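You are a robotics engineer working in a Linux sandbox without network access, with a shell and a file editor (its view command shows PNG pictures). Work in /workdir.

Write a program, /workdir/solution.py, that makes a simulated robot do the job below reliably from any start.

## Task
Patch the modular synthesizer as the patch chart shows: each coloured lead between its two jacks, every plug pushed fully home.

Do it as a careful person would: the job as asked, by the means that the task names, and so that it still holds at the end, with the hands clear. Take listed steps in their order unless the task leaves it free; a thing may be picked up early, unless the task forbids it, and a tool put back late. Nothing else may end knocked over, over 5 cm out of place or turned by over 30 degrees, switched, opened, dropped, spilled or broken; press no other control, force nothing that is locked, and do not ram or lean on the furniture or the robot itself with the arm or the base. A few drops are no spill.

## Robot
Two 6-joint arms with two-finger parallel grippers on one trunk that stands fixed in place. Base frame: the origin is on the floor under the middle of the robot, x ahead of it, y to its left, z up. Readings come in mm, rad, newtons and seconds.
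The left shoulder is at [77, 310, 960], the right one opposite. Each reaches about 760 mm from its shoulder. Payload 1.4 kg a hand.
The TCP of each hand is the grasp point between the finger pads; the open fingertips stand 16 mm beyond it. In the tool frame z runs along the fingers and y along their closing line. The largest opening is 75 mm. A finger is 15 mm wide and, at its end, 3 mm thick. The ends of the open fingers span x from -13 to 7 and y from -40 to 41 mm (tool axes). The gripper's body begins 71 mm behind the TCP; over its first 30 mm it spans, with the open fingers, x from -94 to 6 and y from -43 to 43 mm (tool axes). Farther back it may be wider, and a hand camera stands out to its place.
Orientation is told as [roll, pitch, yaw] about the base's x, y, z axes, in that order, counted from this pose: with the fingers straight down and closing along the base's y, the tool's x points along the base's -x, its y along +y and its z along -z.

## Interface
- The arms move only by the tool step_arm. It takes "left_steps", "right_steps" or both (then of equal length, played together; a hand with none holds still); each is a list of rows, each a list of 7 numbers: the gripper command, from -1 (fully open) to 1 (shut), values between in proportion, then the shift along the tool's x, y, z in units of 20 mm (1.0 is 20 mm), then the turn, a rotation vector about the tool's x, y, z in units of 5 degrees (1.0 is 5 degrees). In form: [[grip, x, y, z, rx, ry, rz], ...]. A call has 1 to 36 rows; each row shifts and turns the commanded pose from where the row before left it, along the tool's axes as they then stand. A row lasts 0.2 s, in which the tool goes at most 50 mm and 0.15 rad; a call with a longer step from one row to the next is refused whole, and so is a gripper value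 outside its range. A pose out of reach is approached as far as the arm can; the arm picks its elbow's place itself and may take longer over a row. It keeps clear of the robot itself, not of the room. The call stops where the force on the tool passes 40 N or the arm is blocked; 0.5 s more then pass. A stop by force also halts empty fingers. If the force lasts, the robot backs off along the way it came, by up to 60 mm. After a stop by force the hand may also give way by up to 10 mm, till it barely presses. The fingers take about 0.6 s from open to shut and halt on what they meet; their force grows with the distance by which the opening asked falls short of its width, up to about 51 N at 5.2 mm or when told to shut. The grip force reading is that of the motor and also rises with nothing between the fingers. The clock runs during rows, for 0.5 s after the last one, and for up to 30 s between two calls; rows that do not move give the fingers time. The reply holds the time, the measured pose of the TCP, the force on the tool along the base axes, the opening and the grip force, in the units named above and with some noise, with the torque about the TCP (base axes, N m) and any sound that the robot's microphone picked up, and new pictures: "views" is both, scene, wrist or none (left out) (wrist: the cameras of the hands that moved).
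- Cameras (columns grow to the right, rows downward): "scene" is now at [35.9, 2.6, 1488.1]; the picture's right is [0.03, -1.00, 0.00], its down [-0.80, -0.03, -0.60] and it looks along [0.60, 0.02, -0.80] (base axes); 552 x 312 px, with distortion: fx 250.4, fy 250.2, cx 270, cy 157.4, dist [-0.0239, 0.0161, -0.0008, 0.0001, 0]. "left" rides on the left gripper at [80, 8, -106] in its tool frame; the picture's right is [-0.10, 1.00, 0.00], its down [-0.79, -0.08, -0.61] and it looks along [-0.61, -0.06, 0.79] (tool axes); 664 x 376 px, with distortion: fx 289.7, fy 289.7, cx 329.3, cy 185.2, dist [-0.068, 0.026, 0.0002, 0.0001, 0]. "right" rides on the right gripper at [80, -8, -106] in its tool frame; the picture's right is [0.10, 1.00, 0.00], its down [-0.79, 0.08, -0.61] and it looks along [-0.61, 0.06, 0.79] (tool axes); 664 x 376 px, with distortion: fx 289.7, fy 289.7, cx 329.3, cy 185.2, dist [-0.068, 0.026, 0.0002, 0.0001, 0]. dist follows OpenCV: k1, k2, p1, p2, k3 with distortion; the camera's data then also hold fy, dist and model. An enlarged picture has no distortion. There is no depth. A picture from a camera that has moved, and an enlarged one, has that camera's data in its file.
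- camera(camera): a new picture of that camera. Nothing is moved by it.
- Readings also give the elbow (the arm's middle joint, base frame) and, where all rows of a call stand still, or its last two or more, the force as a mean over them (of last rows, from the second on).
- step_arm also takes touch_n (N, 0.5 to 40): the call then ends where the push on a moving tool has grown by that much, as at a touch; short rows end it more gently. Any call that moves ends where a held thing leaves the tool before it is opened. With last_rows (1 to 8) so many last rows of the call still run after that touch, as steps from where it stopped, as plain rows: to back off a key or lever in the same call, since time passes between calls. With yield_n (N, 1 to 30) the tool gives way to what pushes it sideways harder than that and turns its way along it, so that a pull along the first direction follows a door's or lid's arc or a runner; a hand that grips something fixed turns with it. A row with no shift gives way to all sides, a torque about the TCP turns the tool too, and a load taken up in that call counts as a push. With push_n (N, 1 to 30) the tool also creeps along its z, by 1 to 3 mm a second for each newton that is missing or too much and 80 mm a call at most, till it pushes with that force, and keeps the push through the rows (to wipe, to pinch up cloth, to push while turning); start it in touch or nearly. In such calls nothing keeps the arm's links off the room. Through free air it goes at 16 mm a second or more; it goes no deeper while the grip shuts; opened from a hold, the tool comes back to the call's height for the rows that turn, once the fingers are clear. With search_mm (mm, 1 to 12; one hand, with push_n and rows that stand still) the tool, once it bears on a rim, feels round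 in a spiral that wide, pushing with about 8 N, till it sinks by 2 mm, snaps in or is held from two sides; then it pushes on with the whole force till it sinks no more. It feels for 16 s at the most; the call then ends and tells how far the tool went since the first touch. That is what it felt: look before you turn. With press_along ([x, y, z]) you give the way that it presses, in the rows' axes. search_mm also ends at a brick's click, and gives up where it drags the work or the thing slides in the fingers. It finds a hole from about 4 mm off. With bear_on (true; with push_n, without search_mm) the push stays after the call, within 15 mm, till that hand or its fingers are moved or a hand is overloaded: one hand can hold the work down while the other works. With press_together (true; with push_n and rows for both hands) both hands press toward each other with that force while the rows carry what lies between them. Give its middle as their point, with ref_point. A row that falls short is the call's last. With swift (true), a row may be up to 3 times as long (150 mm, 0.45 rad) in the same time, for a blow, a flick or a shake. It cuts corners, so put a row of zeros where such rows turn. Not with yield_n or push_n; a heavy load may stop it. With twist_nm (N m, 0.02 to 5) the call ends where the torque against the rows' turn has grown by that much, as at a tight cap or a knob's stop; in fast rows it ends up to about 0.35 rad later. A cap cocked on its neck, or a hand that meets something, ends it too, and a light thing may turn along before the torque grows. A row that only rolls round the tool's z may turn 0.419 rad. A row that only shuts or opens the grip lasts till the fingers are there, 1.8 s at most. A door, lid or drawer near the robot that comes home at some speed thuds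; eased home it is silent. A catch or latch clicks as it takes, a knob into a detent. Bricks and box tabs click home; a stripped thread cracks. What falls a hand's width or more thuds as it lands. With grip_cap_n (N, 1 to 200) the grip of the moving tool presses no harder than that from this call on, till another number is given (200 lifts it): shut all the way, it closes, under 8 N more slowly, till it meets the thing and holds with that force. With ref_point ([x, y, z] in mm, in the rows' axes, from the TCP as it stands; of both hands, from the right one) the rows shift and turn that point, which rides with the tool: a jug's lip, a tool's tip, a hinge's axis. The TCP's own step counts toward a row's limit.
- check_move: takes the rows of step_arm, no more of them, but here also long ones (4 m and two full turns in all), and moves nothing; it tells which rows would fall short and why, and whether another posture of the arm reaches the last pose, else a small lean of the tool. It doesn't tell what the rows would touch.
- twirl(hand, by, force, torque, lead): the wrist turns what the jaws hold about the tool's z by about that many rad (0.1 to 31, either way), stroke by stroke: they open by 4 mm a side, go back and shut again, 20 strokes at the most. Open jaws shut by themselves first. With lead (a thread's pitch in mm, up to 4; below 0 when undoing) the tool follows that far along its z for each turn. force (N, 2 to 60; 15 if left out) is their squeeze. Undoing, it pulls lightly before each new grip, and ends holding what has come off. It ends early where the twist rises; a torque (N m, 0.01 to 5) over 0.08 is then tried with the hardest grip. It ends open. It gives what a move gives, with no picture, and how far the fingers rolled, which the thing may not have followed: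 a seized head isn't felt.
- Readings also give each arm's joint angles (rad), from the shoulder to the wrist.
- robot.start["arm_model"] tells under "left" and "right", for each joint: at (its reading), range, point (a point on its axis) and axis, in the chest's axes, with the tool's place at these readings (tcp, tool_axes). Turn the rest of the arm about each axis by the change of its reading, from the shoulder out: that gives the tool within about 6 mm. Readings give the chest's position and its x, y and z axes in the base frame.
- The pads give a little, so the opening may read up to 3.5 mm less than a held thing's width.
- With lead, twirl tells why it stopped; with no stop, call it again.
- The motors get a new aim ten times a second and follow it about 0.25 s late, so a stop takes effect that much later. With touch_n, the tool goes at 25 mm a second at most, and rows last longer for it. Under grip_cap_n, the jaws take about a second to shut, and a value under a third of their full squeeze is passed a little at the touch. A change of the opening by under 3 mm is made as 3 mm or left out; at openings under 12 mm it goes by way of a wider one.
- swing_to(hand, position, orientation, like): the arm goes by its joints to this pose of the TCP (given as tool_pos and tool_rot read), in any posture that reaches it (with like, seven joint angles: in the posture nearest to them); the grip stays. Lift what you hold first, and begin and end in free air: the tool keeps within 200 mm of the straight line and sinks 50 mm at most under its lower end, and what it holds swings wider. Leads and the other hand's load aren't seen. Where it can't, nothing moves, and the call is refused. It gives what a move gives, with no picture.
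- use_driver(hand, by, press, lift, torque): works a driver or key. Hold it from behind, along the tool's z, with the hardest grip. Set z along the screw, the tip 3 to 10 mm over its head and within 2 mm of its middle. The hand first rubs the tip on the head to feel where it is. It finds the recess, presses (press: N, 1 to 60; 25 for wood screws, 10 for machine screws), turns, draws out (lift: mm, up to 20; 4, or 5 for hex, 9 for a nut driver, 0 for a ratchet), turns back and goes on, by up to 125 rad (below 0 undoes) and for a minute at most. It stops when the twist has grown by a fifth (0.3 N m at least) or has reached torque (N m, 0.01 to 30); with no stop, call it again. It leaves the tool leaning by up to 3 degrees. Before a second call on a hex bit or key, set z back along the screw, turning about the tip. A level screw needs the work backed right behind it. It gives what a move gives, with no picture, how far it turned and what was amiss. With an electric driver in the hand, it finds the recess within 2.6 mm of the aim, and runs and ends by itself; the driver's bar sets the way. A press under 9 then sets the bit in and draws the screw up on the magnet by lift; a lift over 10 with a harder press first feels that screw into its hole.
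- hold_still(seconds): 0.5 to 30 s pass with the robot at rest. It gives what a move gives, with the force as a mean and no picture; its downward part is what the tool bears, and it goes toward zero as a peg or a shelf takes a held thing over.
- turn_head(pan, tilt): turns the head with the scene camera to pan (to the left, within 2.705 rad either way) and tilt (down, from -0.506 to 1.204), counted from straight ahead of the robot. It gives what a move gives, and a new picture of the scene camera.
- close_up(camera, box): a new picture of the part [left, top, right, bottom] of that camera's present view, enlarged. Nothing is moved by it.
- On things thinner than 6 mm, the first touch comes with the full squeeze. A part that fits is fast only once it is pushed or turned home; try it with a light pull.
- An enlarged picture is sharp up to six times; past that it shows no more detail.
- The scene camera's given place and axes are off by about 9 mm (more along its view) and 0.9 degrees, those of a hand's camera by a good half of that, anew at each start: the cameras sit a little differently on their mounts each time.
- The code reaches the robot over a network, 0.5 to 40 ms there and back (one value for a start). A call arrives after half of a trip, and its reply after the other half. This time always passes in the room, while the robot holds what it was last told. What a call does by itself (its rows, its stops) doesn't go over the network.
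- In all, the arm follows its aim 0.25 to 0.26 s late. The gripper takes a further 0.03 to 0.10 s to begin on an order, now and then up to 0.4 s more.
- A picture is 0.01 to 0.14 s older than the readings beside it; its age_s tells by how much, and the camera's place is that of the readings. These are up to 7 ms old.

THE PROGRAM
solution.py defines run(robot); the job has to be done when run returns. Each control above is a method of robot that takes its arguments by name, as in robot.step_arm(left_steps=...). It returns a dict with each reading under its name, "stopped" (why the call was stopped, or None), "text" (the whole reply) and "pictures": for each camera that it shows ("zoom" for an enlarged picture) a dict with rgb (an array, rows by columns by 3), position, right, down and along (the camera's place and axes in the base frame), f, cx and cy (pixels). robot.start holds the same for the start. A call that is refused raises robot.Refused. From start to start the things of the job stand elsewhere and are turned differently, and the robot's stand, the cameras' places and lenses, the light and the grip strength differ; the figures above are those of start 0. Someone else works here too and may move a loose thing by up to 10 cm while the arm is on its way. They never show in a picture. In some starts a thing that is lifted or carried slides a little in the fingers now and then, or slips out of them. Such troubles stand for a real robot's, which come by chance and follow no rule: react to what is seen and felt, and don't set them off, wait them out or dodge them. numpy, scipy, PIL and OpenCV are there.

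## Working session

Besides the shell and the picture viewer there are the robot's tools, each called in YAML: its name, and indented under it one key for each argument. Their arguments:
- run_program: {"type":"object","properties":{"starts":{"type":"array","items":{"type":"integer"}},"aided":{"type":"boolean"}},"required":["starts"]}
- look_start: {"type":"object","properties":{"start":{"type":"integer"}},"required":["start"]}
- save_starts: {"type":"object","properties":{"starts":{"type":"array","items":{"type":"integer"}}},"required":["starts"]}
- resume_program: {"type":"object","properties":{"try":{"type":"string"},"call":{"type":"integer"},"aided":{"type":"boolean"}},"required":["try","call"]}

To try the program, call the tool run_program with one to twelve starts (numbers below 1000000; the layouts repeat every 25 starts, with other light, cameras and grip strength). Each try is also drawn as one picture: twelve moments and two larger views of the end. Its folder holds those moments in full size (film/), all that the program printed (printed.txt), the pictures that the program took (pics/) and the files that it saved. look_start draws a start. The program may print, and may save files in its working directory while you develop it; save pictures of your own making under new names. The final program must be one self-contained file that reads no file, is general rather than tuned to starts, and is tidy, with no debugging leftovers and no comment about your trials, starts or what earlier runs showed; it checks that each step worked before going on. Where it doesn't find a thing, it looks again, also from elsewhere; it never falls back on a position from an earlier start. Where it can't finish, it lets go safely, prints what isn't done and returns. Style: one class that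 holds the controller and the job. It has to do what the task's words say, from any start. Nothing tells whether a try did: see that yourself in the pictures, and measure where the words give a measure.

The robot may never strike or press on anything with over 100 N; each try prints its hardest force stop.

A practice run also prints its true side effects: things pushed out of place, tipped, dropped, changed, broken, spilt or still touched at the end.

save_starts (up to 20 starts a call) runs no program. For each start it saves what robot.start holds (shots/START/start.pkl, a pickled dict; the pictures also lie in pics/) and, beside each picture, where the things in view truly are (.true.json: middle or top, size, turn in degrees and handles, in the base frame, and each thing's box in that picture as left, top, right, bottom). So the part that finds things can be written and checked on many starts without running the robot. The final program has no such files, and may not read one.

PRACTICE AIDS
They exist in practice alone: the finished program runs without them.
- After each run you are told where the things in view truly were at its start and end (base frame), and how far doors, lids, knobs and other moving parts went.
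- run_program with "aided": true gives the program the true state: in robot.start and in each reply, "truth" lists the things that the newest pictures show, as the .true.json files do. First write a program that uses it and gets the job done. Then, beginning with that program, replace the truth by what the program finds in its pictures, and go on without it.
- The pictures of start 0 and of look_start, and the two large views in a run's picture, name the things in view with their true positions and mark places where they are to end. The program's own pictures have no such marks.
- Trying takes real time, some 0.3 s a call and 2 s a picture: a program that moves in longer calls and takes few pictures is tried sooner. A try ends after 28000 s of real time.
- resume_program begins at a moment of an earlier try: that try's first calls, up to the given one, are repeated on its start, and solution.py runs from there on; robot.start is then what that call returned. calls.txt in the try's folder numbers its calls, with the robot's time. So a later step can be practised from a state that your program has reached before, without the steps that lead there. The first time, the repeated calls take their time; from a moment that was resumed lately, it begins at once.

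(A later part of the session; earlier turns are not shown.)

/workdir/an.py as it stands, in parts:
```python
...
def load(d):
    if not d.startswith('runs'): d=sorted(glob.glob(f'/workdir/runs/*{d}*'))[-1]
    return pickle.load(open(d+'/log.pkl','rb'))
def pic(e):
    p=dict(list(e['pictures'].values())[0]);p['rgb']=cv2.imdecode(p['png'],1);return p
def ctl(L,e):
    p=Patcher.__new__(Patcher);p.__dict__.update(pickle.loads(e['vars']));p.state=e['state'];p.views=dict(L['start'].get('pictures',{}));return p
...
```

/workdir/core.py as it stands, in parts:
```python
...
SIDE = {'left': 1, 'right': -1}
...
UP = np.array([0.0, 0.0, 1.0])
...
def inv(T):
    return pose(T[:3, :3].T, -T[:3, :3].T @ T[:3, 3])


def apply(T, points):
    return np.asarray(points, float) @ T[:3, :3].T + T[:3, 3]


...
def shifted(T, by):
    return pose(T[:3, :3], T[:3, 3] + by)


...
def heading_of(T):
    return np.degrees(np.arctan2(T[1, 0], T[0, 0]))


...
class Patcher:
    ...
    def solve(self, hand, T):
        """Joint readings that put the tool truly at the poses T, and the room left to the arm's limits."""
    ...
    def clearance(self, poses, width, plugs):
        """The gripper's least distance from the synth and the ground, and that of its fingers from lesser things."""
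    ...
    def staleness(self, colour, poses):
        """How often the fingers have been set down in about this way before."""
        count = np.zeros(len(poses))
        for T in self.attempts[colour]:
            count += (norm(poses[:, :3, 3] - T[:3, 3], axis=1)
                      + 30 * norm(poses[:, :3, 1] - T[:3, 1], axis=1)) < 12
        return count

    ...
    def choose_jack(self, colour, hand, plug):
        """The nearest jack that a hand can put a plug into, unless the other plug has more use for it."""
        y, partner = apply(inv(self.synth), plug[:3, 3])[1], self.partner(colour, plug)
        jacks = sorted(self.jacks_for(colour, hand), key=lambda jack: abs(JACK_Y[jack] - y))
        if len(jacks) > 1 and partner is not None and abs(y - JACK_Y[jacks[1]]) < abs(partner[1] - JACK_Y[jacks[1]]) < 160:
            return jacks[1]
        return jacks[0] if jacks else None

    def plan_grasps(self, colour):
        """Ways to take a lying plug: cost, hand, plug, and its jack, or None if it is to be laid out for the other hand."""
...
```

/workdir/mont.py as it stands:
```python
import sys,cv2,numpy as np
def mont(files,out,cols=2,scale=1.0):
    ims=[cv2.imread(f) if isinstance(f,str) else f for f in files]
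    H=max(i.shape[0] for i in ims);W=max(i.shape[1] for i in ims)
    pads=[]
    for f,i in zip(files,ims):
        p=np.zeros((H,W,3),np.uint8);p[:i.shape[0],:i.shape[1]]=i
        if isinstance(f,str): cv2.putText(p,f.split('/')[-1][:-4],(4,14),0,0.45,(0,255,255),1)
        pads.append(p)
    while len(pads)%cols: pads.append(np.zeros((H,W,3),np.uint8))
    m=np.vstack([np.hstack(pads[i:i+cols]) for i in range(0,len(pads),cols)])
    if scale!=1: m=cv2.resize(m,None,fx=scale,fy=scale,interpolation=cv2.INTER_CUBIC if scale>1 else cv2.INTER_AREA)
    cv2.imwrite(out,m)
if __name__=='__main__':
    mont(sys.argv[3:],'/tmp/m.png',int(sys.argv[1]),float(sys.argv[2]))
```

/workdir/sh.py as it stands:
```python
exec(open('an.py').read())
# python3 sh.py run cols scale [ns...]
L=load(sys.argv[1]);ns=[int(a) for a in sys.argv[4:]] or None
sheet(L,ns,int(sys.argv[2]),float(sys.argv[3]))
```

```bash
cd /workdir; cat part1.py
```

```text
import itertools
from collections import namedtuple

import cv2
import numpy as np
from numpy.linalg import norm
from scipy.optimize import least_squares
from scipy.spatial.transform import Rotation

SIDE = {'left': 1, 'right': -1}
OTHER = {'left': 'right', 'right': 'left'}
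UP = np.array([0.0, 0.0, 1.0])
FINGERS_DOWN = np.diag([-1.0, 1.0, -1.0])
TIP = np.array([1.5, 0.0, 16.0])
HEEL = np.array([7.0, 0.0, 16.0])
HAND_CAMERA = np.array([88.0, 0.0, -117.0])
MAX_STRETCH, STAND_FRONT, MAX_LAG, HOVER = 510.0, 190.0, 200.0, 40.0
JOINT_STIFFNESS = np.array([72.0, 75, 76, 9.7, 9.5, 10])
JOINT_PLAY = np.array([4.0, 8, 5, 6, 3, 2]) / 1000

PITCH, JACK_Z, CASE_H, CASE_D = 33.0, 30.0, 68.0, 84.0
LIGHT = np.array([1, 1, 0, 0, 0, 1, 1, 0, 0, 0], bool)
JACK_Y = (4.5 - np.arange(10)) * PITCH
BOARD_Z, TABLE_Z = -4.0, -13.0
HUES = {'red': (355, 17, 0.14), 'yellow': (56, 18, 0.22), 'green': (138, 32, 0.07), 'blue': (222, 20, 0.14)}
PLUG_W, PLUG_L, PIN_L, CONE_L, CABLE_L = 12.0, 28.0, 14.0, 9.0, 260.0
PLUG_MIDDLE = np.array([-PLUG_L / 2, 0, 0])


def turn(vector):
    return cv2.Rodrigues(np.array(vector, float))[0]


def turn_of(R):
    return Rotation.from_matrix(R).as_rotvec()


def pose(R=np.eye(3), p=(0, 0, 0)):
    T = np.eye(4)
    T[:3, :3], T[:3, 3] = R, p
    return T


def inv(T):
    return pose(T[:3, :3].T, -T[:3, :3].T @ T[:3, 3])


def apply(T, points):
    return np.asarray(points, float) @ T[:3, :3].T + T[:3, 3]


def nudge(T, x):
    return T @ pose(turn(x[:3]), x[3:6])


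def shifted(T, by):
    return pose(T[:3, :3], T[:3, 3] + by)


def attitude(heading, tilt, roll=0.0):
    """Tool axes: fingers leaning from the vertical toward a heading, then rolled (degrees)."""
    heading, tilt, roll = np.radians([heading, tilt, roll])
    return turn([0, 0, heading]) @ turn([0, -tilt, 0]) @ FINGERS_DOWN @ turn([0, 0, roll])


def heading_of(T):
    return np.degrees(np.arctan2(T[1, 0], T[0, 0]))


def level(T):
    return pose(turn([0, 0, np.radians(heading_of(T))]), T[:3, 3])


def hand_points(width):
    """Points on the gripper's outside, in its own axes; the first eight are on the fingertips' ends and sides."""
    points = [(x, side * (width / 2 + out), 16 - back)
              for back, front, out in ((0, -4, 0), (0, -4, 3), (20, -18, 10), (30, -25, 13), (45, -37, 18), (70, -72, 26))
              for x in (front, 7) for side in (1, -1)]
    points += itertools.product((-94, -60, -27, 6), (-43, 0, 43), (-62, -90))
    points += [(-44 + 33 * np.cos(a), 33 * np.sin(a), z) for a in np.arange(8) * np.pi / 4 for z in (-120, -200)]
    points += [HAND_CAMERA + (x, y, z) for x, z in ((19, 0), (-19, 0), (0, 19), (0, -19), (-50, 0)) for y in (-22, 22)]
    return np.array(points, float)


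def finger_hulls(width):
    points = np.r_[hand_points(width)[:24], [(x, side * width / 2, -54) for x in (-72, 7) for side in (1, -1)]]
    return points[::2], points[1::2]


def box_distance(points, low, high):
    beyond = np.maximum(np.subtract(low, points), points - high)
    return norm(np.maximum(beyond, 0), axis=-1) + np.minimum(beyond.max(-1), 0)


def link_frames(q, side):
    steps = [((0, 0, 0), (0, 0, -side), q[0]), ((20, 0, 0), (0, 1, 0), q[1]),
             ((0, 0, 264), (0, 1, 0), q[2] - np.pi / 2), ((245, 0, 60), (0, 1, 0), q[3]),
             ((74, 0, 0), (0, 0, side), q[4] - np.pi / 2), ((0, 0, 0), (-side, 0, 0), q[5])]
    T, frames, axes = np.eye(4), [], []
    for offset, axis, angle in steps:
        T = T @ pose(turn(np.multiply(axis, angle)), offset)
        frames.append(T)
        axes.append(T[:3, :3] @ axis)
    return frames, axes


def forward(q, side):
    return link_frames(q, side)[0][5] @ pose([[0, 0, 1], [0, 1, 0], [-1, 0, 0]], (166.3, 0, -44.4))


def gravity_torques(q, side):
    frames, axes = link_frames(q, side)
    masses = [(1, 1.5, (0, 0, 132)), (2, 1.0, (122, 0, 30)), (3, 0.8, (60, 0, 20)), (5, 0.9, (76, 0, 0))]
    torque = np.zeros(6)
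    for link, mass, centre in masses:
        centre = apply(frames[link], centre)
        for j in range(link + 1):
            arm = centre - frames[j][:3, 3]
            torque[j] += mass * 9.81e-3 * (axes[j][1] * arm[0] - axes[j][0] * arm[1])
    return torque


def inverse(T, side):
    """Joint angles and shoulder-to-wrist distance for one or many tool poses in the arm's frame."""
    R = T[..., :3, :3]
    w = T[..., :3, 3] + R @ np.array([-44.4, 0, -166.3])
    a = np.arctan2(w[..., 1], w[..., 0])
    c, s, z = np.cos(a), np.sin(a), R[..., 2]
    pitch = np.arctan2(-z[..., 2], z[..., 0] * c + z[..., 1] * s)
    r = np.hypot(w[..., 0], w[..., 1]) - 20 - 74 * np.cos(pitch)
    h = w[..., 2] + 74 * np.sin(pitch)
    stretch, upper, fore = np.hypot(r, h), 264, np.hypot(245, 60)
    bend = np.arccos(np.clip((np.minimum(stretch, 514) ** 2 - upper ** 2 - fore ** 2) / (2 * upper * fore), -1, 1))
    q1 = np.arctan2(r, h) - np.arctan2(fore * np.sin(bend), upper + fore * np.cos(bend))
    q2 = bend + np.arctan2(60, 245)
    q4 = np.pi / 2 + side * np.arcsin(np.clip(z[..., 1] * c - z[..., 0] * s, -1, 1))
    x0 = -np.stack([c * np.sin(pitch), s * np.sin(pitch), np.cos(pitch)], -1)
    q5 = -side * np.arctan2((np.cross(x0, R[..., 0]) * z).sum(-1), (x0 * R[..., 0]).sum(-1))
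    return np.stack([-side * a, q1, q2, pitch + np.pi / 2 - q1 - q2, q4, q5], -1), stretch


def camera_pose(picture):
    axes = np.array([picture['right'], picture['down'], picture['along']]).T
    return pose(Rotation.from_matrix(axes).as_matrix(), picture['position'])


def project(picture, P):
    """Pixels of points given in the camera's frame."""
    P = np.asarray(P, float)
    z = np.maximum(P[..., 2], 1e-3)
    x, y = P[..., 0] / z, P[..., 1] / z
    if 'dist' in picture:
        k1, k2, p1, p2, k3 = picture['dist']
        r2 = np.minimum(x * x + y * y, 4.0)
        g = 1 + r2 * (k1 + r2 * (k2 + r2 * k3))
        x, y = x * g + 2 * p1 * x * y + p2 * (r2 + 2 * x * x), y * g + p1 * (r2 + 2 * y * y) + 2 * p2 * x * y
    return np.stack([x * picture['f'] + picture['cx'], y * picture.get('fy', picture['f']) + picture['cy']], -1)


def sample(image, uv, fill=np.nan):
    uv = np.clip(uv, -1e4, 1e4).astype(np.float32)
    out = cv2.remap(image, uv.reshape(-1, uv.shape[-2], 2), None, cv2.INTER_LINEAR,
                    borderMode=cv2.BORDER_CONSTANT, borderValue=(fill,) * 4)
    return out.reshape(uv.shape[:-1] + image.shape[2:])


def brightness(picture):
    if 'grey' not in picture:
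        picture['grey'] = cv2.GaussianBlur(np.log(picture['rgb'].astype(np.float32).mean(2) + 20), (0, 0), 0.8)
    return picture['grey']


def synth_edges():
    """Rows of point, tangent, way to the brighter side, and whether that side is known."""
    rows = []
    for i in np.flatnonzero(LIGHT[:-1] != LIGHT[1:]):
        y, bright = JACK_Y[i] - PITCH / 2, 1 if LIGHT[i] else -1
        rows += [(0, y, z, 0, 0, 1, 0, bright, 0, 1) for z in np.arange(4, 66, 3)]
        rows += [(x, y, CASE_H, 1, 0, 0, 0, bright, 0, 1) for x in np.arange(4, 82, 4)]
    for y, light in zip(JACK_Y, LIGHT):
        for a in np.linspace(0, 2 * np.pi, 8 if light else 16, endpoint=False):
            c, s = np.cos(a), np.sin(a)
            if light:
                rows.append((-0.6, y + 2.2 * c, JACK_Z + 2.2 * s, 0, -s, c, 0, c, s, 1))
            else:
                rows.append((0, y + 7.75 * c, JACK_Z + 7.75 * s, 0, -s, c, 0, -c, -s, 1))
        for d in (-11, 0, 11):
            rows.append((0, y + d, CASE_H, 0, 1, 0, 0, 0, 1, 0))
            if light:
                rows.append((CASE_D, y + d, CASE_H, 0, 1, 0, -1, 0, 0, 0))
    return np.array(rows, float)


SYNTH_EDGES = synth_edges()


def find_edges(picture, image, T, edges, reach, least):
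    """Look across each model edge for the nearest strong step in the image."""
    uv, ahead, aside = (project(picture, apply(T, edges[:, :3] + 0.2 * d)) for d in (0, edges[:, 3:6], edges[:, 6:9]))
    normal = (ahead - uv)[:, ::-1] * [1, -1]
    normal /= norm(normal, axis=1)[:, None] + 1e-9
    normal *= np.where((normal * (aside - uv)).sum(1) < 0, -1, 1)[:, None]
    k = np.arange(-np.ceil(reach) - 1, np.ceil(reach) + 1.1, 0.5)
    line = uv[:, None] + k[:, None] * normal[:, None]
    profile = sum(sample(image, line + d * normal[:, None, ::-1] * [1, -1]) for d in (-1, 0, 1)) / 3
    slope, k = np.nan_to_num(profile[:, 4:] - profile[:, :-4]), k[3:-3]
    slope = np.where(edges[:, 9:] > 0, slope, np.abs(slope))
    before, here, after = slope[:, :-2], slope[:, 1:-1], slope[:, 2:]
    peaks = np.where((here >= before) & (here > after), here, 0)
    best = np.arange(len(edges)), (peaks * np.exp(-0.5 * (k / reach) ** 2)).argmax(1)
    offset = k[best[1]] + 0.25 * (before - after)[best] / np.minimum((before - 2 * here + after)[best], -1e-6)
    return peaks[best] > least, normal, uv + offset[:, None] * normal


def track_synth(picture, T, reaches=(5, 3, 2, 1.2, 1)):
    """Refine the synth's pose in the camera; also gives how many edge points agree, and their share."""
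    leads = (np.max([tinted(picture, colour) for colour in HUES], 0) > 0.9).astype(np.float32)
    hidden = cv2.dilate(cv2.erode(leads, np.ones((3, 3))), np.ones((7, 7))) + picture.get('fingers', 0)
    start, eye, edges = T, inv(T)[:3, 3], SYNTH_EDGES
    if eye[2] < CASE_H + 12:
        edges = edges[edges[:, 0] < 1]
    if eye[0] > -15:
        edges = edges[edges[:, 2] >= CASE_H]
    for reach in reaches:
        shown = sample(hidden, project(picture, apply(T, edges[:, :3])), 1) < 0.1
        if shown.sum() < 30:
            return T, 0, 0.0
        scale = picture['f'] / np.median(apply(T, edges[shown, :3])[:, 2])
        seen, normal, found = find_edges(picture, brightness(picture), T, edges, max(reach * scale, 2), 0.05)
        seen &= shown

        def misfit(x):
            return ((project(picture, apply(nudge(T, x), edges[seen, :3])) - found[seen]) * normal[seen]).sum(1)

        def cost(x):
            D = inv(start) @ nudge(T, x)
            return np.r_[misfit(x) / max(0.3, 0.25 * reach * scale), turn_of(D[:3, :3]) / 0.03, D[:3, 3] / 10]

        x = least_squares(cost, np.zeros(6), loss='cauchy', x_scale=[0.005] * 3 + [1] * 3, ftol=1e-5).x
        agree = int((np.abs(misfit(x)) < max(0.7, 0.3 * scale)).sum())
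        T = nudge(T, x)
    return T, agree, agree / shown.sum()


def detail(image, size):
    return image - 0.7 * cv2.GaussianBlur(image, (0, 0), size)


def search_panel(picture, T, span=70):
    """Slide the front panel's pattern over the picture to get the synth's rough pose in the camera."""
    def grid(margin):
        y, z = np.meshgrid(164 + margin - np.arange(0, 330 + 2 * margin, 2),
                           CASE_H - 1 + margin - np.arange(0, CASE_H + 2 * margin, 2))
        return np.stack([0 * y, y, z], -1)

    _, y, z = np.moveaxis(grid(0), -1, 0)
    module = ((165 - y) // PITCH).astype(int)
    radius = np.hypot(y - JACK_Y[module], z - JACK_Z)
    pattern = np.select([radius < 2.4, radius < 7.75, LIGHT[module], z > 43], [0, 1, 0.85, 0.25], 0)
    pattern = detail(cv2.GaussianBlur(pattern.astype(np.float32), (0, 0), 0.75), 6)
    image = cv2.GaussianBlur(brightness(picture), (0, 0), picture['f'] / max(T[2, 3], 100))
    points, best = grid(span), (-1, T)
    for roll in np.linspace(-0.15, 0.15, 7):
        for yaw in (-0.1, 0, 0.1):
            for depth in (-36, -24, -12, 0, 12, 24, 36):
                U = nudge(T, [roll, 0, yaw, depth, 0, 0])
                flat = sample(image, project(picture, apply(U, points)), float(image.mean()))
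                _, score, _, (a, b) = cv2.minMaxLoc(cv2.matchTemplate(detail(flat, 6), pattern, cv2.TM_CCOEFF_NORMED))
                if score > best[0]:
                    best = score, nudge(U, [0, 0, 0, 0, span - 2 * a, span - 2 * b])
    return best[1]


def search_top(picture, camera, heights):
    """Places in the room, best first, where the picture shows the pattern of the synth's top."""
    y, x = np.meshgrid(163.5 - np.arange(0, 330, 3), CASE_D - 1.5 - np.arange(0, CASE_D, 3))
    module = ((165 - y) // PITCH).astype(int)
    knob = np.hypot(y - JACK_Y[module], x - 65) < 8
    pattern = cv2.GaussianBlur(np.where(knob, 1 - LIGHT[module], LIGHT[module]).astype(np.float32), (0, 0), 1)
    y, x = np.meshgrid(598.5 - np.arange(0, 1200, 3), 758.5 - np.arange(0, 510, 3))
    image, found = brightness(picture), []
    for height in heights:
        for yaw in np.radians(np.arange(-30, 31, 3)):
            U = pose(turn([0, 0, yaw]), (0, 0, height))
            points = apply(inv(camera) @ U, np.stack([x, y, 0 * x + CASE_H], -1))
            flat = sample(image, project(picture, points), float(image.mean()))
            _, score, _, (a, b) = cv2.minMaxLoc(cv2.matchTemplate(flat, pattern, cv2.TM_CCOEFF_NORMED))
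            found.append((score, U @ pose(p=(760 - 3 * b - CASE_D, 600 - 3 * a - 165, 0))))
    return [T for _, T in sorted(found, key=lambda item: -item[0])]


def find_fingertip(picture, expected):
    """Pixel of the dark, pointed fingertip near a point given in the camera's frame."""
    image, mm = brightness(picture), picture['f'] / expected[2]
    u, v = project(picture, expected)
    half = int(9 * mm)
    a, b = np.meshgrid(*[np.arange(-half, half + 1) / mm] * 2)
    inside = (b > 0) & (np.abs(a) < 1.2 + 0.15 * b)
    outside = (b < 0) | (np.abs(a) > 2.5 + 0.7 * b)
    near = np.hypot(a, b) < 9
    kernel = (outside & near) / (outside & near).sum() - (inside & near) / (inside & near).sum()
    score = cv2.filter2D(image, -1, kernel.astype(np.float32), borderType=cv2.BORDER_REPLICATE)
    columns, rows = np.meshgrid(np.arange(image.shape[1]), np.arange(image.shape[0]))
    _, contrast, _, (u, v) = cv2.minMaxLoc(np.where(np.hypot(columns - u, rows - v) < 20 * mm, score, 0))
    window = np.hypot(columns - u, rows - v) < 5 * mm
    dark = window & (image < np.mean(np.percentile(image[window], [8, 70])))
    if contrast < 0.15 or not dark.any():
        return None
    top = np.percentile(rows[dark], 1)
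    return np.array([columns[dark & (rows < top + 0.8 * mm)].mean(), top])


def tinted(picture, colour):
    """How surely each pixel has a lead's colour, after balancing on the picture's grey parts."""
    if 'hsv' not in picture:
        rgb = cv2.GaussianBlur(picture['rgb'].astype(np.float32), (0, 0), 0.6)
        lit = rgb[::3, ::3].reshape(-1, 3)
        lit = np.r_[lit[(lit.max(1) > 50) & (lit.max(1) < 240)], np.ones((1, 3), np.float32)]
        tint = lit / lit.mean(1, keepdims=True)
        white = np.median(tint, 0)
        for _ in range(2):
            spread = np.abs(tint - white).max(1)
            white = np.median(tint[spread <= np.median(spread)], 0)
        unclipped = np.clip((255 - rgb.max(2, keepdims=True)) / 25, 0, 1)
        picture['hsv'] = cv2.split(cv2.cvtColor(rgb / (1 + (white - 1) * unclipped), cv2.COLOR_RGB2HSV))
    if colour not in picture:
        hue, saturation, value = picture['hsv']
        middle, width, palest = HUES[colour]
        vivid = np.clip((saturation * value / (value + 15) - palest) / 0.15, 0, 1)
        picture[colour] = vivid * np.clip((width - np.abs((hue - middle + 180) % 360 - 180)) / 6 + 0.5, 0, 1)
    return picture[colour]


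def read_chart(picture):
    """The two jacks of each colour, from the chart's row of dots; None where that row isn't made out."""
    dots, ring = [], np.array([(np.cos(a), np.sin(a)) for a in np.arange(24) * np.pi / 12])
    for colour in HUES:
        image, found = tinted(picture, colour), []
        depth = cv2.GaussianBlur(cv2.distanceTransform((image > 0.5).astype(np.uint8), cv2.DIST_L2, 5), (0, 0), 1.2)
        while len(found) < 7 and depth.max() > 1.8:
            _, radius, _, middle = cv2.minMaxLoc(depth)
            cv2.circle(depth, middle, int(2 * radius) + 2, 0, -1)
            if sample(image, middle + (1.4 * radius + 2) * ring, 1).mean() < 0.25:
                found.append((*middle, colour))
        dots += found
    dots.sort()
    uv, grey = np.array([dot[:2] for dot in dots], float), brightness(picture)
    best, chart = 0.8, None
    for first, last in itertools.combinations(range(len(dots)), 2):
        along = uv[last] - uv[first]
        length = norm(along)
        if length < 80:
            continue
        along /= length
        row = [i for i in range(first, last + 1) if abs((uv[i] - uv[first]) @ [-along[1], along[0]]) < length / 70]
        if sorted(dots[i][2] for i in row) != sorted(2 * list(HUES)):
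            continue
        gaps = np.diff(uv[row] @ along)
        steps = gaps / np.median(gaps)
        if np.abs(steps - steps.round()).max() > 0.25 or steps.min() < 0.5:
            continue
        slots = np.r_[0, np.cumsum(steps.round())].astype(int)
        for shift in range(len(LIGHT) - slots[-1]):
            curve = np.polyfit(slots + shift, uv[row], 2)
            beside = np.arange(len(LIGHT))[:, None] + [-0.36, 0.36]
            shade = sample(grey, np.stack([np.polyval(c, beside) for c in curve.T], -1), 0).mean(1)
            match = np.corrcoef(shade, LIGHT)[0, 1]
            if match > best:
                best, chart = match, {c: [int(s + shift) for i, s in zip(row, slots) if dots[i][2] == c] for c in HUES}
    return chart


def plug_surface():
    """Points on a plug's rounded body: the origin is the pin's foot, and x runs along the pin."""
    radius = 1.6
    a, b = np.meshgrid(*[np.linspace(0, np.pi / 2, 4)] * 2)
    corner = radius * np.stack([np.cos(a) * np.cos(b), np.sin(a) * np.cos(b), np.sin(b)], -1).reshape(-1, 3)
    corner += np.array([PLUG_L, PLUG_W, PLUG_W]) / 2 - radius
    return np.concatenate([corner * signs for signs in itertools.product((1, -1), repeat=3)]) + PLUG_MIDDLE


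PLUG_SURFACE = plug_surface()
PLUG_TAIL = np.array([(x, r * np.cos(a), r * np.sin(a)) for x, r in ((-PLUG_L, 4.5), (-PLUG_L - CONE_L - 4, 2.0))
                      for a in np.arange(12) * np.pi / 6])


def flatten(picture, image, camera, middle, half):
    """The image as it falls on the level plane through a point, at 1 mm a pixel; rows run along y."""
    x, y = np.meshgrid(*[np.arange(-size, size + 1.0) for size in half])
    return sample(image, project(picture, apply(inv(camera), np.stack([x, y, 0 * x], -1) + middle)), 0)


def plug_pattern(eye, heading):
    """Weights that add up to one over a plug's outline on the plane of its axis, and to minus one round it."""
    mask = np.zeros((101, 101), np.uint8)
    for part in (PLUG_TAIL, PLUG_SURFACE):
        points = (part - PLUG_MIDDLE) @ turn([0, 0, heading]).T
        points = (eye + (points - eye) * eye[2] / (eye[2] - points[:, 2:]))[:, :2]
        cv2.fillConvexPoly(mask, cv2.convexHull(np.int32((points + 50) * 8)), 1, shift=3)
    x, y = np.meshgrid(*[np.arange(-50, 51)] * 2)
    along, across = x * np.cos(heading) + y * np.sin(heading), y * np.cos(heading) - x * np.sin(heading)
    away = cv2.distanceTransform(1 - mask, cv2.DIST_L2, 3)
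    inside = mask > 0
    around = ((away > 0.5) & (away < 4) & (along > -PLUG_L / 2 - CONE_L)) * 1.0
    around += (away > 2) & (away < 10) & (along > 0) & (np.abs(across) < 8)
    return (inside / inside.sum() - around / around.sum()).astype(np.float32)


def find_plugs(picture, image, camera, middle, half, headings=np.radians(np.arange(-180, 180, 6))):
    """Scores and poses of the plugs that lie with their axis in the level plane through a point, best first."""
    flat = flatten(picture, image, camera, middle, np.add(half, 50))
    thick = cv2.morphologyEx(cv2.morphologyEx(flat, cv2.MORPH_CLOSE, np.ones((3, 3))), cv2.MORPH_OPEN,
                             cv2.getStructuringElement(cv2.MORPH_ELLIPSE, (11, 11)))
    flat = 0.6 * thick + 0.4 * flat
    scores = np.array([cv2.matchTemplate(flat, plug_pattern(camera[:3, 3] - middle, heading), cv2.TM_CCORR)
                       for heading in headings])
    best, found = scores.max(0), []
    while best.max() > 0.3 and len(found) < 3:
        _, score, _, (a, b) = cv2.minMaxLoc(best)
        R = turn([0, 0, headings[scores[:, b, a].argmax()]])
        found.append((score, pose(R, middle + np.array([a - half[0], b - half[1], 0]) + R[:, 0] * PLUG_L / 2)))
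        x, y = np.meshgrid(np.arange(best.shape[1]) - a, np.arange(best.shape[0]) - b)
        best[(np.abs(x * R[0, 0] + y * R[1, 0] + 8) < 36) & (np.abs(x * R[0, 1] + y * R[1, 1]) < 11)] = 0
    return found


def trace_cable(picture, image, camera, plug, height):
    """Points, 5 mm apart, along the cable that leaves a plug, as far as it shows on the plane at that height."""
    eye, point = camera[:3, 3], apply(plug, [-PLUG_L - CONE_L, 0, 0])
    point = eye + (point - eye) * (eye[2] - height) / (eye[2] - point[2])
    heading, path, doubt = np.arctan2(-plug[1, 0], -plug[0, 0]), [], 0
    bends = np.radians(np.arange(-36, 37, 4))
    while len(path) < 52 and doubt < 3:
        ways = np.stack([np.cos(heading + bends), np.sin(heading + bends), 0 * bends], -1)[:, None]
        ahead, aside = point + ways * np.arange(3, 13)[:, None], ways[..., [1, 0, 2]] * [-1, 1, 0]
        shade = {d: sample(image, project(picture, apply(inv(camera), ahead + d * aside)), 0).mean(1)
                 for d in (-4, -1, 0, 1, 4)}
        line = (shade[-1] + shade[0] + shade[1]) / 3
        i = (line - 0.25 * (shade[-4] + shade[4]) - 0.25 * bends ** 2).argmax()
        doubt = doubt + 1 if line[i] < 0.25 else 0
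        heading, point = heading + bends[i], point + 5 * ways[i, 0]
        path.append(point)
    return np.array(path[:len(path) - doubt]).reshape(-1, 3)


def with_glare(picture, image, size):
    """Count white glare as colour where colour borders on it from two sides."""
    glare = np.clip((picture['rgb'].min(2).astype(np.float32) - 190) / 25, 0, 1)
    return np.maximum(image, glare * cv2.morphologyEx(np.clip(2 * image, 0, 1), cv2.MORPH_CLOSE, np.ones((size, size))))


def fit_plug(picture, colour, start, spread, reaches=(3, 2, 1, 0.6, 0.6)):
    """Fit a plug's outline near a pose in the camera; gives its pose and the share of the outline that agrees."""
    T, scale = start, picture['f'] / start[2, 3]
    image = with_glare(picture, tinted(picture, colour), int(16 * scale))
    hidden = picture.get('fingers', 0 * image)
    rgb = cv2.GaussianBlur(picture['rgb'].astype(np.float32), (0, 0), 0.7)
    for reach in reaches:
        corners = project(picture, apply(T, PLUG_SURFACE))
        hull = cv2.convexHull(corners.astype(np.float32), returnPoints=False).ravel()
        hull = np.r_[hull, hull[0]]
        way = np.r_[0, np.cumsum(norm(np.diff(corners[hull], axis=0), axis=1))]
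        points = np.stack([np.interp(np.linspace(0, way[-1], 90), way, c) for c in PLUG_SURFACE[hull].T], -1)
        uv = project(picture, apply(T, points))
        normal = np.gradient(uv, axis=0)[:, ::-1] * [1, -1]
        normal *= np.sign((normal * (uv - uv.mean(0))).sum()) / norm(normal, axis=1)[:, None]
        span = max(reach * scale, 2.5)
        k = np.arange(-np.ceil(span) - 4, np.ceil(span) + 4.1, 0.5)
        line = uv[:, None] + k[:, None] * normal[:, None]
        shade, share = sample(rgb, line, 0), sample(image, line, 0)
        step = norm(shade[:, 8:-4] - shade[:, 4:-8], axis=2)
        leaves = np.clip(share[:, :-12] - share[:, 12:], 0, 1)
        before, here, after, k = step[:, :-2], step[:, 1:-1], step[:, 2:], k[7:-7]
        peaks = np.where((here >= before) & (here > after), np.sqrt(here) * leaves[:, 1:-1], 0)
        best = np.arange(len(uv)), (peaks * np.exp(-0.5 * (k / span) ** 2)).argmax(1)
        offset = k[best[1]] + 0.25 * (before - after)[best] / np.minimum((before - 2 * here + after)[best], -1e-6)
        shown, found = sample(hidden, uv, 1) < 0.5, uv + offset[:, None] * normal
        seen = shown & (peaks[best] > 1.5) & (sample(image, found + 3 * scale * normal, 0) < 0.6)

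        def misfit(x):
            return ((project(picture, apply(nudge(T, x), points[seen])) - found[seen]) * normal[seen]).sum(1) / scale

        def cost(x):
            D = pose(p=-PLUG_MIDDLE) @ inv(start) @ nudge(T, x) @ pose(p=PLUG_MIDDLE)
            bounded = 2 * np.arcsinh(misfit(x) / (0.25 * reach)) / (1 + np.abs(misfit(x)) / reach) ** 0.5
            return np.r_[bounded / 4, np.r_[turn_of(D[:3, :3]), D[:3, 3]] / spread]

        x = least_squares(cost, np.zeros(6), x_scale=[0.03] * 3 + [1] * 3, ftol=1e-5).x
        agree = (np.abs(misfit(x)) < max(0.3, 0.7 / scale)).sum() / max(shown.sum(), 50)
        T = nudge(T, x)
    return T, agree


def match_plug(picture, colour, start, spread, changes):
    """The best of the fits that begin from several guesses: turns about the plug's middle, and shifts."""
    middle, best = pose(p=PLUG_MIDDLE), (start, 0)
    for change in changes:
        fit = fit_plug(picture, colour, nudge(start @ middle, change) @ inv(middle), spread)
        if fit[1] > best[1] + 0.05:
            best = fit
        if best[1] > 0.7:
            break
    return best
```

```bash
cd /workdir; cat an.py | head -60; cat mock.py; python3 sh.py 028_start7 2 0.9 420 514 532 551
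```

```text
import pickle,glob,sys,time
exec(open('/workdir/core.py').read())
from mont import mont
np.set_printoptions(suppress=True,linewidth=200,precision=2)
def load(d):
    if not d.startswith('runs'): d=sorted(glob.glob(f'/workdir/runs/*{d}*'))[-1]
    return pickle.load(open(d+'/log.pkl','rb'))
def pic(e):
    p=dict(list(e['pictures'].values())[0]);p['rgb']=cv2.imdecode(p['png'],1);return p
def ctl(L,e):
    p=Patcher.__new__(Patcher);p.__dict__.update(pickle.loads(e['vars']));p.state=e['state'];p.views=dict(L['start'].get('pictures',{}));return p
def bgr(p,label=None):
    im=p['rgb'][...,::-1].copy()
    if label: cv2.putText(im,str(label),(4,14),0,.5,(0,255,255),1)
    return im
def dots(im,uv,col=(0,255,0),r=1):
    for u in np.reshape(uv,(-1,2)):
        if np.abs(u).max()<1e4: cv2.circle(im,(int(round(u[0])),int(round(u[1]))),r,col,-1)
    return im
def sheet(L,ns=None,cols=3,scale=1,flip=True):
    ims=[]
    for e in L['log']:
        if 'pictures' in e and (ns is None or e['n'] in ns):
            p=pic(e)
            if flip and e['kw'].get('camera') in('left','right'): p['rgb']=p['rgb'][::-1,::-1]
            ims.append(bgr(p,f"{e['n']} {e['tag']}"))
    mont(ims,'/tmp/m.png',cols,scale)
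import sys,pickle,glob
src=open('/workdir/core.py').read()+open('/workdir/dev.py').read()+'\nRESUME=None\nN0=0\n'
exec(src)
np.set_printoptions(suppress=True,linewidth=200,precision=2)
L=pickle.load(open(sorted(glob.glob(f'/workdir/runs/*{sys.argv[1]}*'))[-1]+'/log.pkl','rb'))
e=[e for e in L['log'] if e['n']==6][0]
P=dict(list(e['pictures'].values())[0]);P['rgb']=cv2.imdecode(P['png'],1)
V=pickle.loads(e['vars'])
class R:
    class Refused(Exception): pass
    def __init__(s):
        s.start=L['start'];s.st={k:v for k,v in s.start.items() if k!='pictures'};s.w=11.1;s.rows=0
        s.T={h:pose(Rotation.from_euler('xyz',s.st[h+'_tool_rot']).as_matrix()@FINGERS_DOWN,s.st[h+'_tool_pos']) for h in SIDE}
    def camera(s,**k): return dict(text='',stopped=None)
    def step_arm(s,**k):
        n=set()
        for h in SIDE:
            rows=k.get(h+'_steps')
            if rows is None: continue
            assert 1<=len(rows)<=36;n.add(len(rows))
            for r in rows:
                assert np.linalg.norm(r[1:4])*20<=50 and np.linalg.norm(r[4:])*np.radians(5)<=.15,r
                s.T[h]=nudge(s.T[h],np.r_[np.radians(5)*np.array(r[4:]),20*np.array(r[1:4])])
                q,st=inverse(inv(s.p.base[h])@s.T[h],SIDE[h])
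                lo,hi=s.p.limits[h]
                if st>515.5 or (q<lo-.04).any() or (q>hi+.04).any(): print('!!!!! row out of reach',h,st,q)
                t=apply(inv(s.p.synth)@s.T[h],hand_points(20)) if s.p.synth is not None else None
                if t is not None and s.p.robot.tag not in("stroke","ease"):
                    d=box_distance(t,(0,-177,-50),(84,177,68)).min()
                    if d<0: print('!!!!! in synth',h,d)
            s.st=dict(s.st);s.st[h+'_tool_pos']=s.T[h][:3,3].copy();s.st[h+'_tool_rot']=Rotation.from_matrix(s.T[h][:3,:3]@FINGERS_DOWN).as_euler('xyz')
            s.st[h+'_gripper_width']=max((1-rows[-1][0])*37.5,2 if LAST.get('in')=='lay_lead' else 11.1)
        assert len(n)==1
        s.st['time']+=.2*n.pop()+.5
        return dict(s.st,text='heard: snap' if len(k.get('left_steps',[]))>13 and LAST.get('in')=='seat' else '',stopped=None)
r0=R();r=Logged(r0);p=r.p=r0.p=Patcher(r)
p.park();p.synth=p.board=V['synth'];p.head=V['head'];p.chart={'red': [0, 5], 'yellow': [1, 2], 'green': [4, 7], 'blue': [6, 8]};p.overview=P
p.loose={c:p.find_loose(c) for c in HUES}
p.find_fingertips=lambda h:True
p.sight_synth=lambda h,g=None:LAST.__setitem__('S',p.synth) or p.synth
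p.sight_cable=lambda h,c,pt,w:pt
p.sight_plug=lambda h,c,g:g
p.sight_held=lambda h,c:p.HOLD
p.measure_arms()
sp=p.start_plug
def start_plug(*a):
    p.pin_place=lambda *a:np.array([7.,0,0]);return sp(*a)
p.start_plug=start_plug
lay,pin=p.lay_lead,p.plug_in
def lay_lead(c,h,*a):
    lay(c,h,*a);s=SIDE[h]
    p.loose[c]=[p.synth@pose(turn([0,0,.1]),(-30,170*s,2)),p.synth@pose(turn([0,0,-.3]),(-40,240*s,-7))]
    if not p.can_finish(c,h): p.loose[c]=[p.synth@pose(turn([0,0,.1]),(-35,-150*s,2)),p.synth@pose(turn([0,0,-.3]),(-50,-85*s,2))]
    m=tinted(p.overview,c)>.2;m=cv2.dilate(m.astype(np.uint8),np.ones((3,3)))>0;p.overview['rgb'][m]=128;[p.overview.pop(k,0) for k in ['hsv',*HUES]]
def plug_in(c,h,plug,j):
    pin(c,h,plug,j);p.gaps[j]=0;p.loose[c]=[x for x in p.loose[c] if x is not plug]
p.lay_lead,p.plug_in=lay_lead,plug_in
p.survey=lambda:p.park() or True
p.turn_head=lambda *a:None
p.patch();print(p.gaps,p.seated,p.state['time'],len(r.log))
```

View /tmp/m.png

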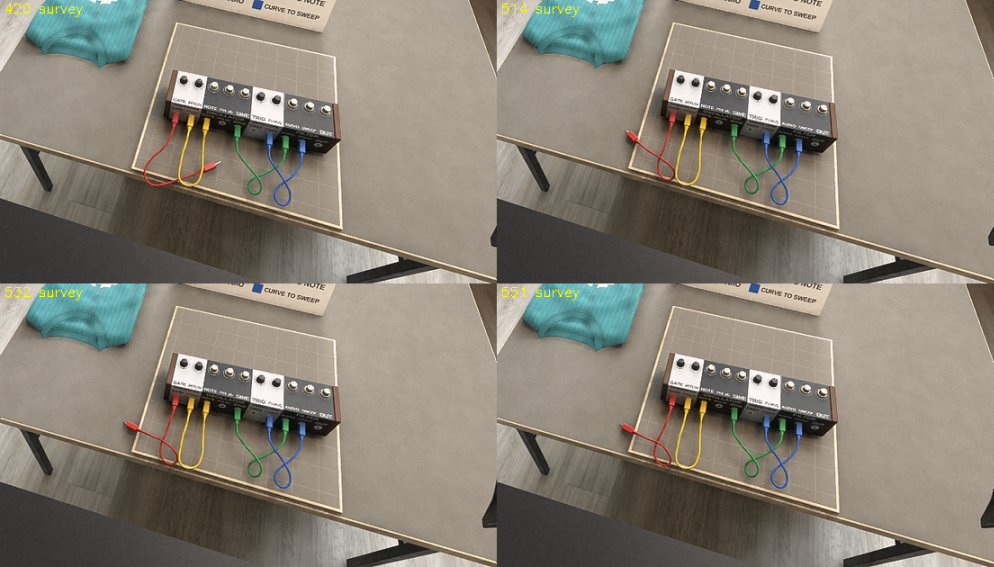

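```bash
cd /workdir; cat > /tmp/g.py <<'E'
exec(open('/workdir/an.py').read())
L=load('028_start7')
for n in (515,533,552):
    e=[e for e in L['log'] if e['n']==n][0];p=ctl(L,e)
    p.overview=pic([x for x in L['log'] if x['n']==n-1][0])
    for plug in p.loose['red']:
        for hand in SIDE:
            grasp=plug@inv(p.HOLD)
            print(n,hand,apply(inv(p.synth),plug[:3,3]),round(heading_of(plug)),[p.solve(hand,T)[1].round(2) for T in (grasp,shifted(grasp,50*UP))],p.solve(hand,grasp)[0],np.ravel(p.clearance(grasp[None],22,[])),p.choose_jack('red',hand,plug),p.staleness('red',grasp[None]))
    print(p.plan_grasps('red'))
print(p.limits)
E
python3 /tmp/g.py
```

```text
515 left [-54.93 236.86  -7.  ] 60 [np.float64(0.23), np.float64(0.23)] [0.71 0.73 1.75 0.7  2.11 1.79] [35.14 -1.  ] 5 [0.]
515 right [-54.93 236.86  -7.  ] 60 [np.float64(1.14), np.float64(1.07)] [ 0.87  0.83  1.62  0.14  1.45 -0.09] [35.14 -1.  ] 5 [0.]
[]
533 left [-74.8  243.27  -7.  ] 78 [np.float64(-0.13), np.float64(-0.13)] [0.71 0.78 1.67 0.9  2.05 2.15] [46.13 -1.  ] 5 [0.]
533 right [-74.8  243.27  -7.  ] 78 [np.float64(1.13), np.float64(1.06)] [ 0.86  0.83  1.61  0.19  1.3  -0.37] [46.13 -1.  ] 5 [0.]
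[]
552 left [-80.82 243.55  -7.  ] 78 [np.float64(-0.14), np.float64(-0.14)] [0.72 0.76 1.7  0.89 2.04 2.16] [50.48 -1.  ] 5 [0.]
552 right [-80.82 243.55  -7.  ] 78 [np.float64(1.17), np.float64(1.1)] [ 0.87  0.81  1.64  0.18  1.3  -0.36] [50.48 -1.  ] 5 [0.]
[]
{'left': array([[-2.54, -1.5 ,  0.07, -1.5 ,  0.07, -2.02],
       [ 2.98,  2.02,  3.01,  1.5 ,  3.07,  2.02]]), 'right': array([[-2.54, -1.5 ,  0.07, -1.5 ,  0.07, -2.02],
       [ 2.98,  2.02,  3.01,  1.5 ,  3.07,  2.02]])}
```

```bash
cd /workdir; cat > /tmp/c.py <<'E'
import re,glob,sys,numpy as np
np.set_printoptions(suppress=True,linewidth=200,precision=1)
V=lambda s:np.array(s.split(),float)
E=[]
for d in sorted(glob.glob('/workdir/runs/'+sys.argv[1]+'*')):
    last={};out=[];err=None;jack=None
    for l in open(d+'/printed.txt'):
        if 'START_PLUG' in l: jack=l.split()[-1]
        if ' SEAT ' in l: jack=l.split()[4]
        m=re.search(r'synth by.* pin \[(.*?)\].*err \[(.*?)\]',l)
        if m: err=V(m[2]);pin=V(m[1])
        tips=re.findall(r'([lr]) tip\[(.*?)\]',l)
        if ' stroke ' in l:
            h,t=tips[1];t=V(t);f=l.split()[3][:2]
            if h in last: out.append(f"{h}{jack}/{f}:{(t-last[h])[0]:.0f},{(t-last[h])[1]:.0f}")
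            if f=='13': E.append(np.r_[err,pin[0]])
        for h,t in tips: last[h]=V(t)
    print(d[-8:],' '.join(out))
E=np.array(E);print(E.mean(0),E.std(0),np.percentile(E,[2,10,50,90,98],axis=0))
E
python3 /tmp/c.py 028_
```

```text
_start10 l7/13:-4,-5 l7/13:-2,2 l7/23:-1,-3 l4/13:-5,-1 l4/23:-6,-3 r2/13:-6,1 r2/23:-4,4 r1/13:-6,-0 r1/23:-56,-20 l8/13:-6,-2 l8/23:-2,-2 l8/26:-3,1 l6/13:-5,-2 l6/23:-1,-4 r0/13:-7,-2 r0/23:-4,1 r5/13:-7,2 r5/23:-44,-12
_start12 l7/13:-6,-4 l7/23:-5,-2 l4/13:-5,-3 l4/23:-3,-3 r2/13:-4,3 r2/23:-6,1 r1/13:-8,2 r1/23:-3,0 r1/26:-40,-15 r1/23:-6,2 r1/26:-46,-13 l8/13:-8,-6 l8/23:-9,-4 l8/26:-17,-4 l6/13:-8,-3 l6/23:-6,-4 r0/13:-8,2 r0/23:-3,3 r5/13:-7,2 r5/13:-4,3 r5/23:-3,2 r5/26:-4,-1 r5/29:-1,-1
_start13 r2/13:-6,3 r2/23:-3,2 r2/26:-3,1 r1/13:-5,5 r1/23:-4,0 l7/13:-6,-3 l7/23:-3,-2 l4/13:-6,-3 l4/23:-3,-1 r0/13:-4,3 r0/23:-4,1 r5/13:-7,3 r5/23:-2,3 l8/13:-5,-3 l8/23:-4,0 l6/13:-6,-5 l6/23:-5,-0
_start16 l7/13:-6,-6 l7/23:-4,-1 l4/13:-4,-4 l4/23:-4,-2 r2/13:-7,3 r2/23:-4,3 r1/13:-6,4 r1/23:-4,0 l8/13:-5,1 l8/23:-3,-4 l8/26:-3,-0 l6/13:-6,-4 l6/23:-6,-1 r0/13:-6,2 r0/23:-3,-0 r5/13:-4,1 r5/23:-5,2
_start17 r2/13:-6,1 r2/23:-4,1 r1/13:-7,3 r1/13:-3,3 r1/23:-3,1 l7/13:-4,-4 l7/23:-5,-2 l4/13:-5,-3 l4/23:-5,-2 r0/13:-6,4 r0/23:-2,1 r5/13:-5,2 r5/23:-6,2 l8/13:-9,-4 l8/23:-38,12 l8/23:-7,-4 l8/26:-5,-1 l6/13:-6,-5 l6/23:-4,-3
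_start19 l7/13:-6,-5 l7/23:-2,-1 l4/13:-7,-5 l4/23:-5,-3 l8/13:-5,-4 l8/23:-0,-2 l8/26:-3,-0 l8/29:-1,0 l6/13:-4,-6 l6/26:-4,-2 r0/13:-10,5 r0/23:-3,2 r5/13:-6,2 r5/23:-4,0 r2/13:-7,2 r2/23:-5,1 r1/13:-6,1 r1/23:-6,2
_start20 l7/13:-5,-4 l7/23:-0,-2 l4/13:-4,-6 l4/23:-2,-2 l8/13:-4,-5 l8/23:-2,-1 l6/13:-4,-4 l6/23:-1,-3 r0/13:-7,2 r0/23:-5,4 r5/13:-6,5 r5/23:-2,2 r2/13:-8,1 r2/23:-7,1 r1/13:-8,3 r1/23:-3,2
_start21 l7/13:-7,-4 l7/23:-2,-3 l4/13:-8,-4 l4/23:-3,-0 l8/13:-6,-2 l8/23:-4,-2 l6/13:-7,-2 l6/23:-5,-4 r0/13:-6,3 r0/23:-8,4 r5/13:-4,2 r5/23:-1,2 r2/13:-5,5 r2/23:-4,3 r1/13:-5,5 r1/23:-5,2
_start31 r2/13:-7,2 r2/23:-5,3 r1/13:-6,4 r1/23:-3,3 r1/26:-3,2 r0/13:-8,3 r0/23:-5,3 r5/13:-7,2 r5/13:-3,2 r5/13:-3,2 r5/23:-8,3 l6/13:-8,-2 l6/23:-23,2 l8/13:-8,-1 l8/13:-18,3 l8/23:-8,-2 r7/13:-0,0 r7/23:0,0 r4/13:-6,3 r4/23:-5,4
8_start4 l7/13:-4,-5 l7/23:-1,-2 l7/26:-1,-1 l4/13:-4,-4 l4/23:-3,-4 l8/13:-5,-4 l8/23:-0,-1 l6/13:-3,-4 l6/23:-2,-2 r0/13:-5,2 r0/23:-3,-2 r5/13:-5,2 r5/23:-2,0 r2/13:-4,0 r2/23:-4,1 r2/26:-5,2 r1/13:-6,0 r1/23:-2,3
8_start6 r2/13:-4,3 r2/23:-6,1 r2/26:1,2 r1/13:-8,1 r1/23:-7,2 r0/13:-6,4 r0/23:-6,3 r0/26:-30,-9 r0/23:-8,4 r5/13:-5,2 r5/23:-10,8 l8/13:-7,-3 l8/23:-16,-2 r6/13:-7,2 r6/13:-4,4 r6/23:-4,4 r7/13:-4,4 r7/23:-4,2 r7/26:-4,3 r4/13:-2,4 r4/23:-4,3 r4/26:-3,0 r4/29:-3,-0 r4/32:-1,-1 r4/35:-2,-0
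8_start7 l7/13:-7,-2 l7/23:-3,0 l4/13:-6,1 l4/16:-5,-1 l4/19:-57,17 l4/13:-5,13 l4/13:-2,7 l4/13:-3,8 l4/23:1,1 l4/26:2,2 l4/29:1,1 l4/32:-2,-2 l8/13:-7,-3 l8/29:-8,-5 l6/13:-6,-1 l6/13:-5,-1 l6/13:-50,14 l6/13:-12,14 l6/13:-6,12 l6/13:-5,-2 l6/26:-4,-1 r2/13:-4,2 r2/23:-4,1 r1/13:-7,1 r1/23:-4,0 r0/13:-6,1 r0/23:-5,3 r5/13:-4,3 r5/13:-1,1 r5/13:-4,3 r5/13:-3,1 r5/13:-1,-0 r5/13:-2,1
[ 1.5  0.3 -0.1 -2.9] [1.3 0.5 0.6 0.7] [[-0.7 -0.7 -1.3 -4.4]
 [-0.1 -0.3 -0.7 -3.9]
 [ 1.4  0.3  0.  -2.8]
 [ 3.5  1.   0.8 -2. ]
 [ 4.5  1.3  1.1 -1.7]]
```

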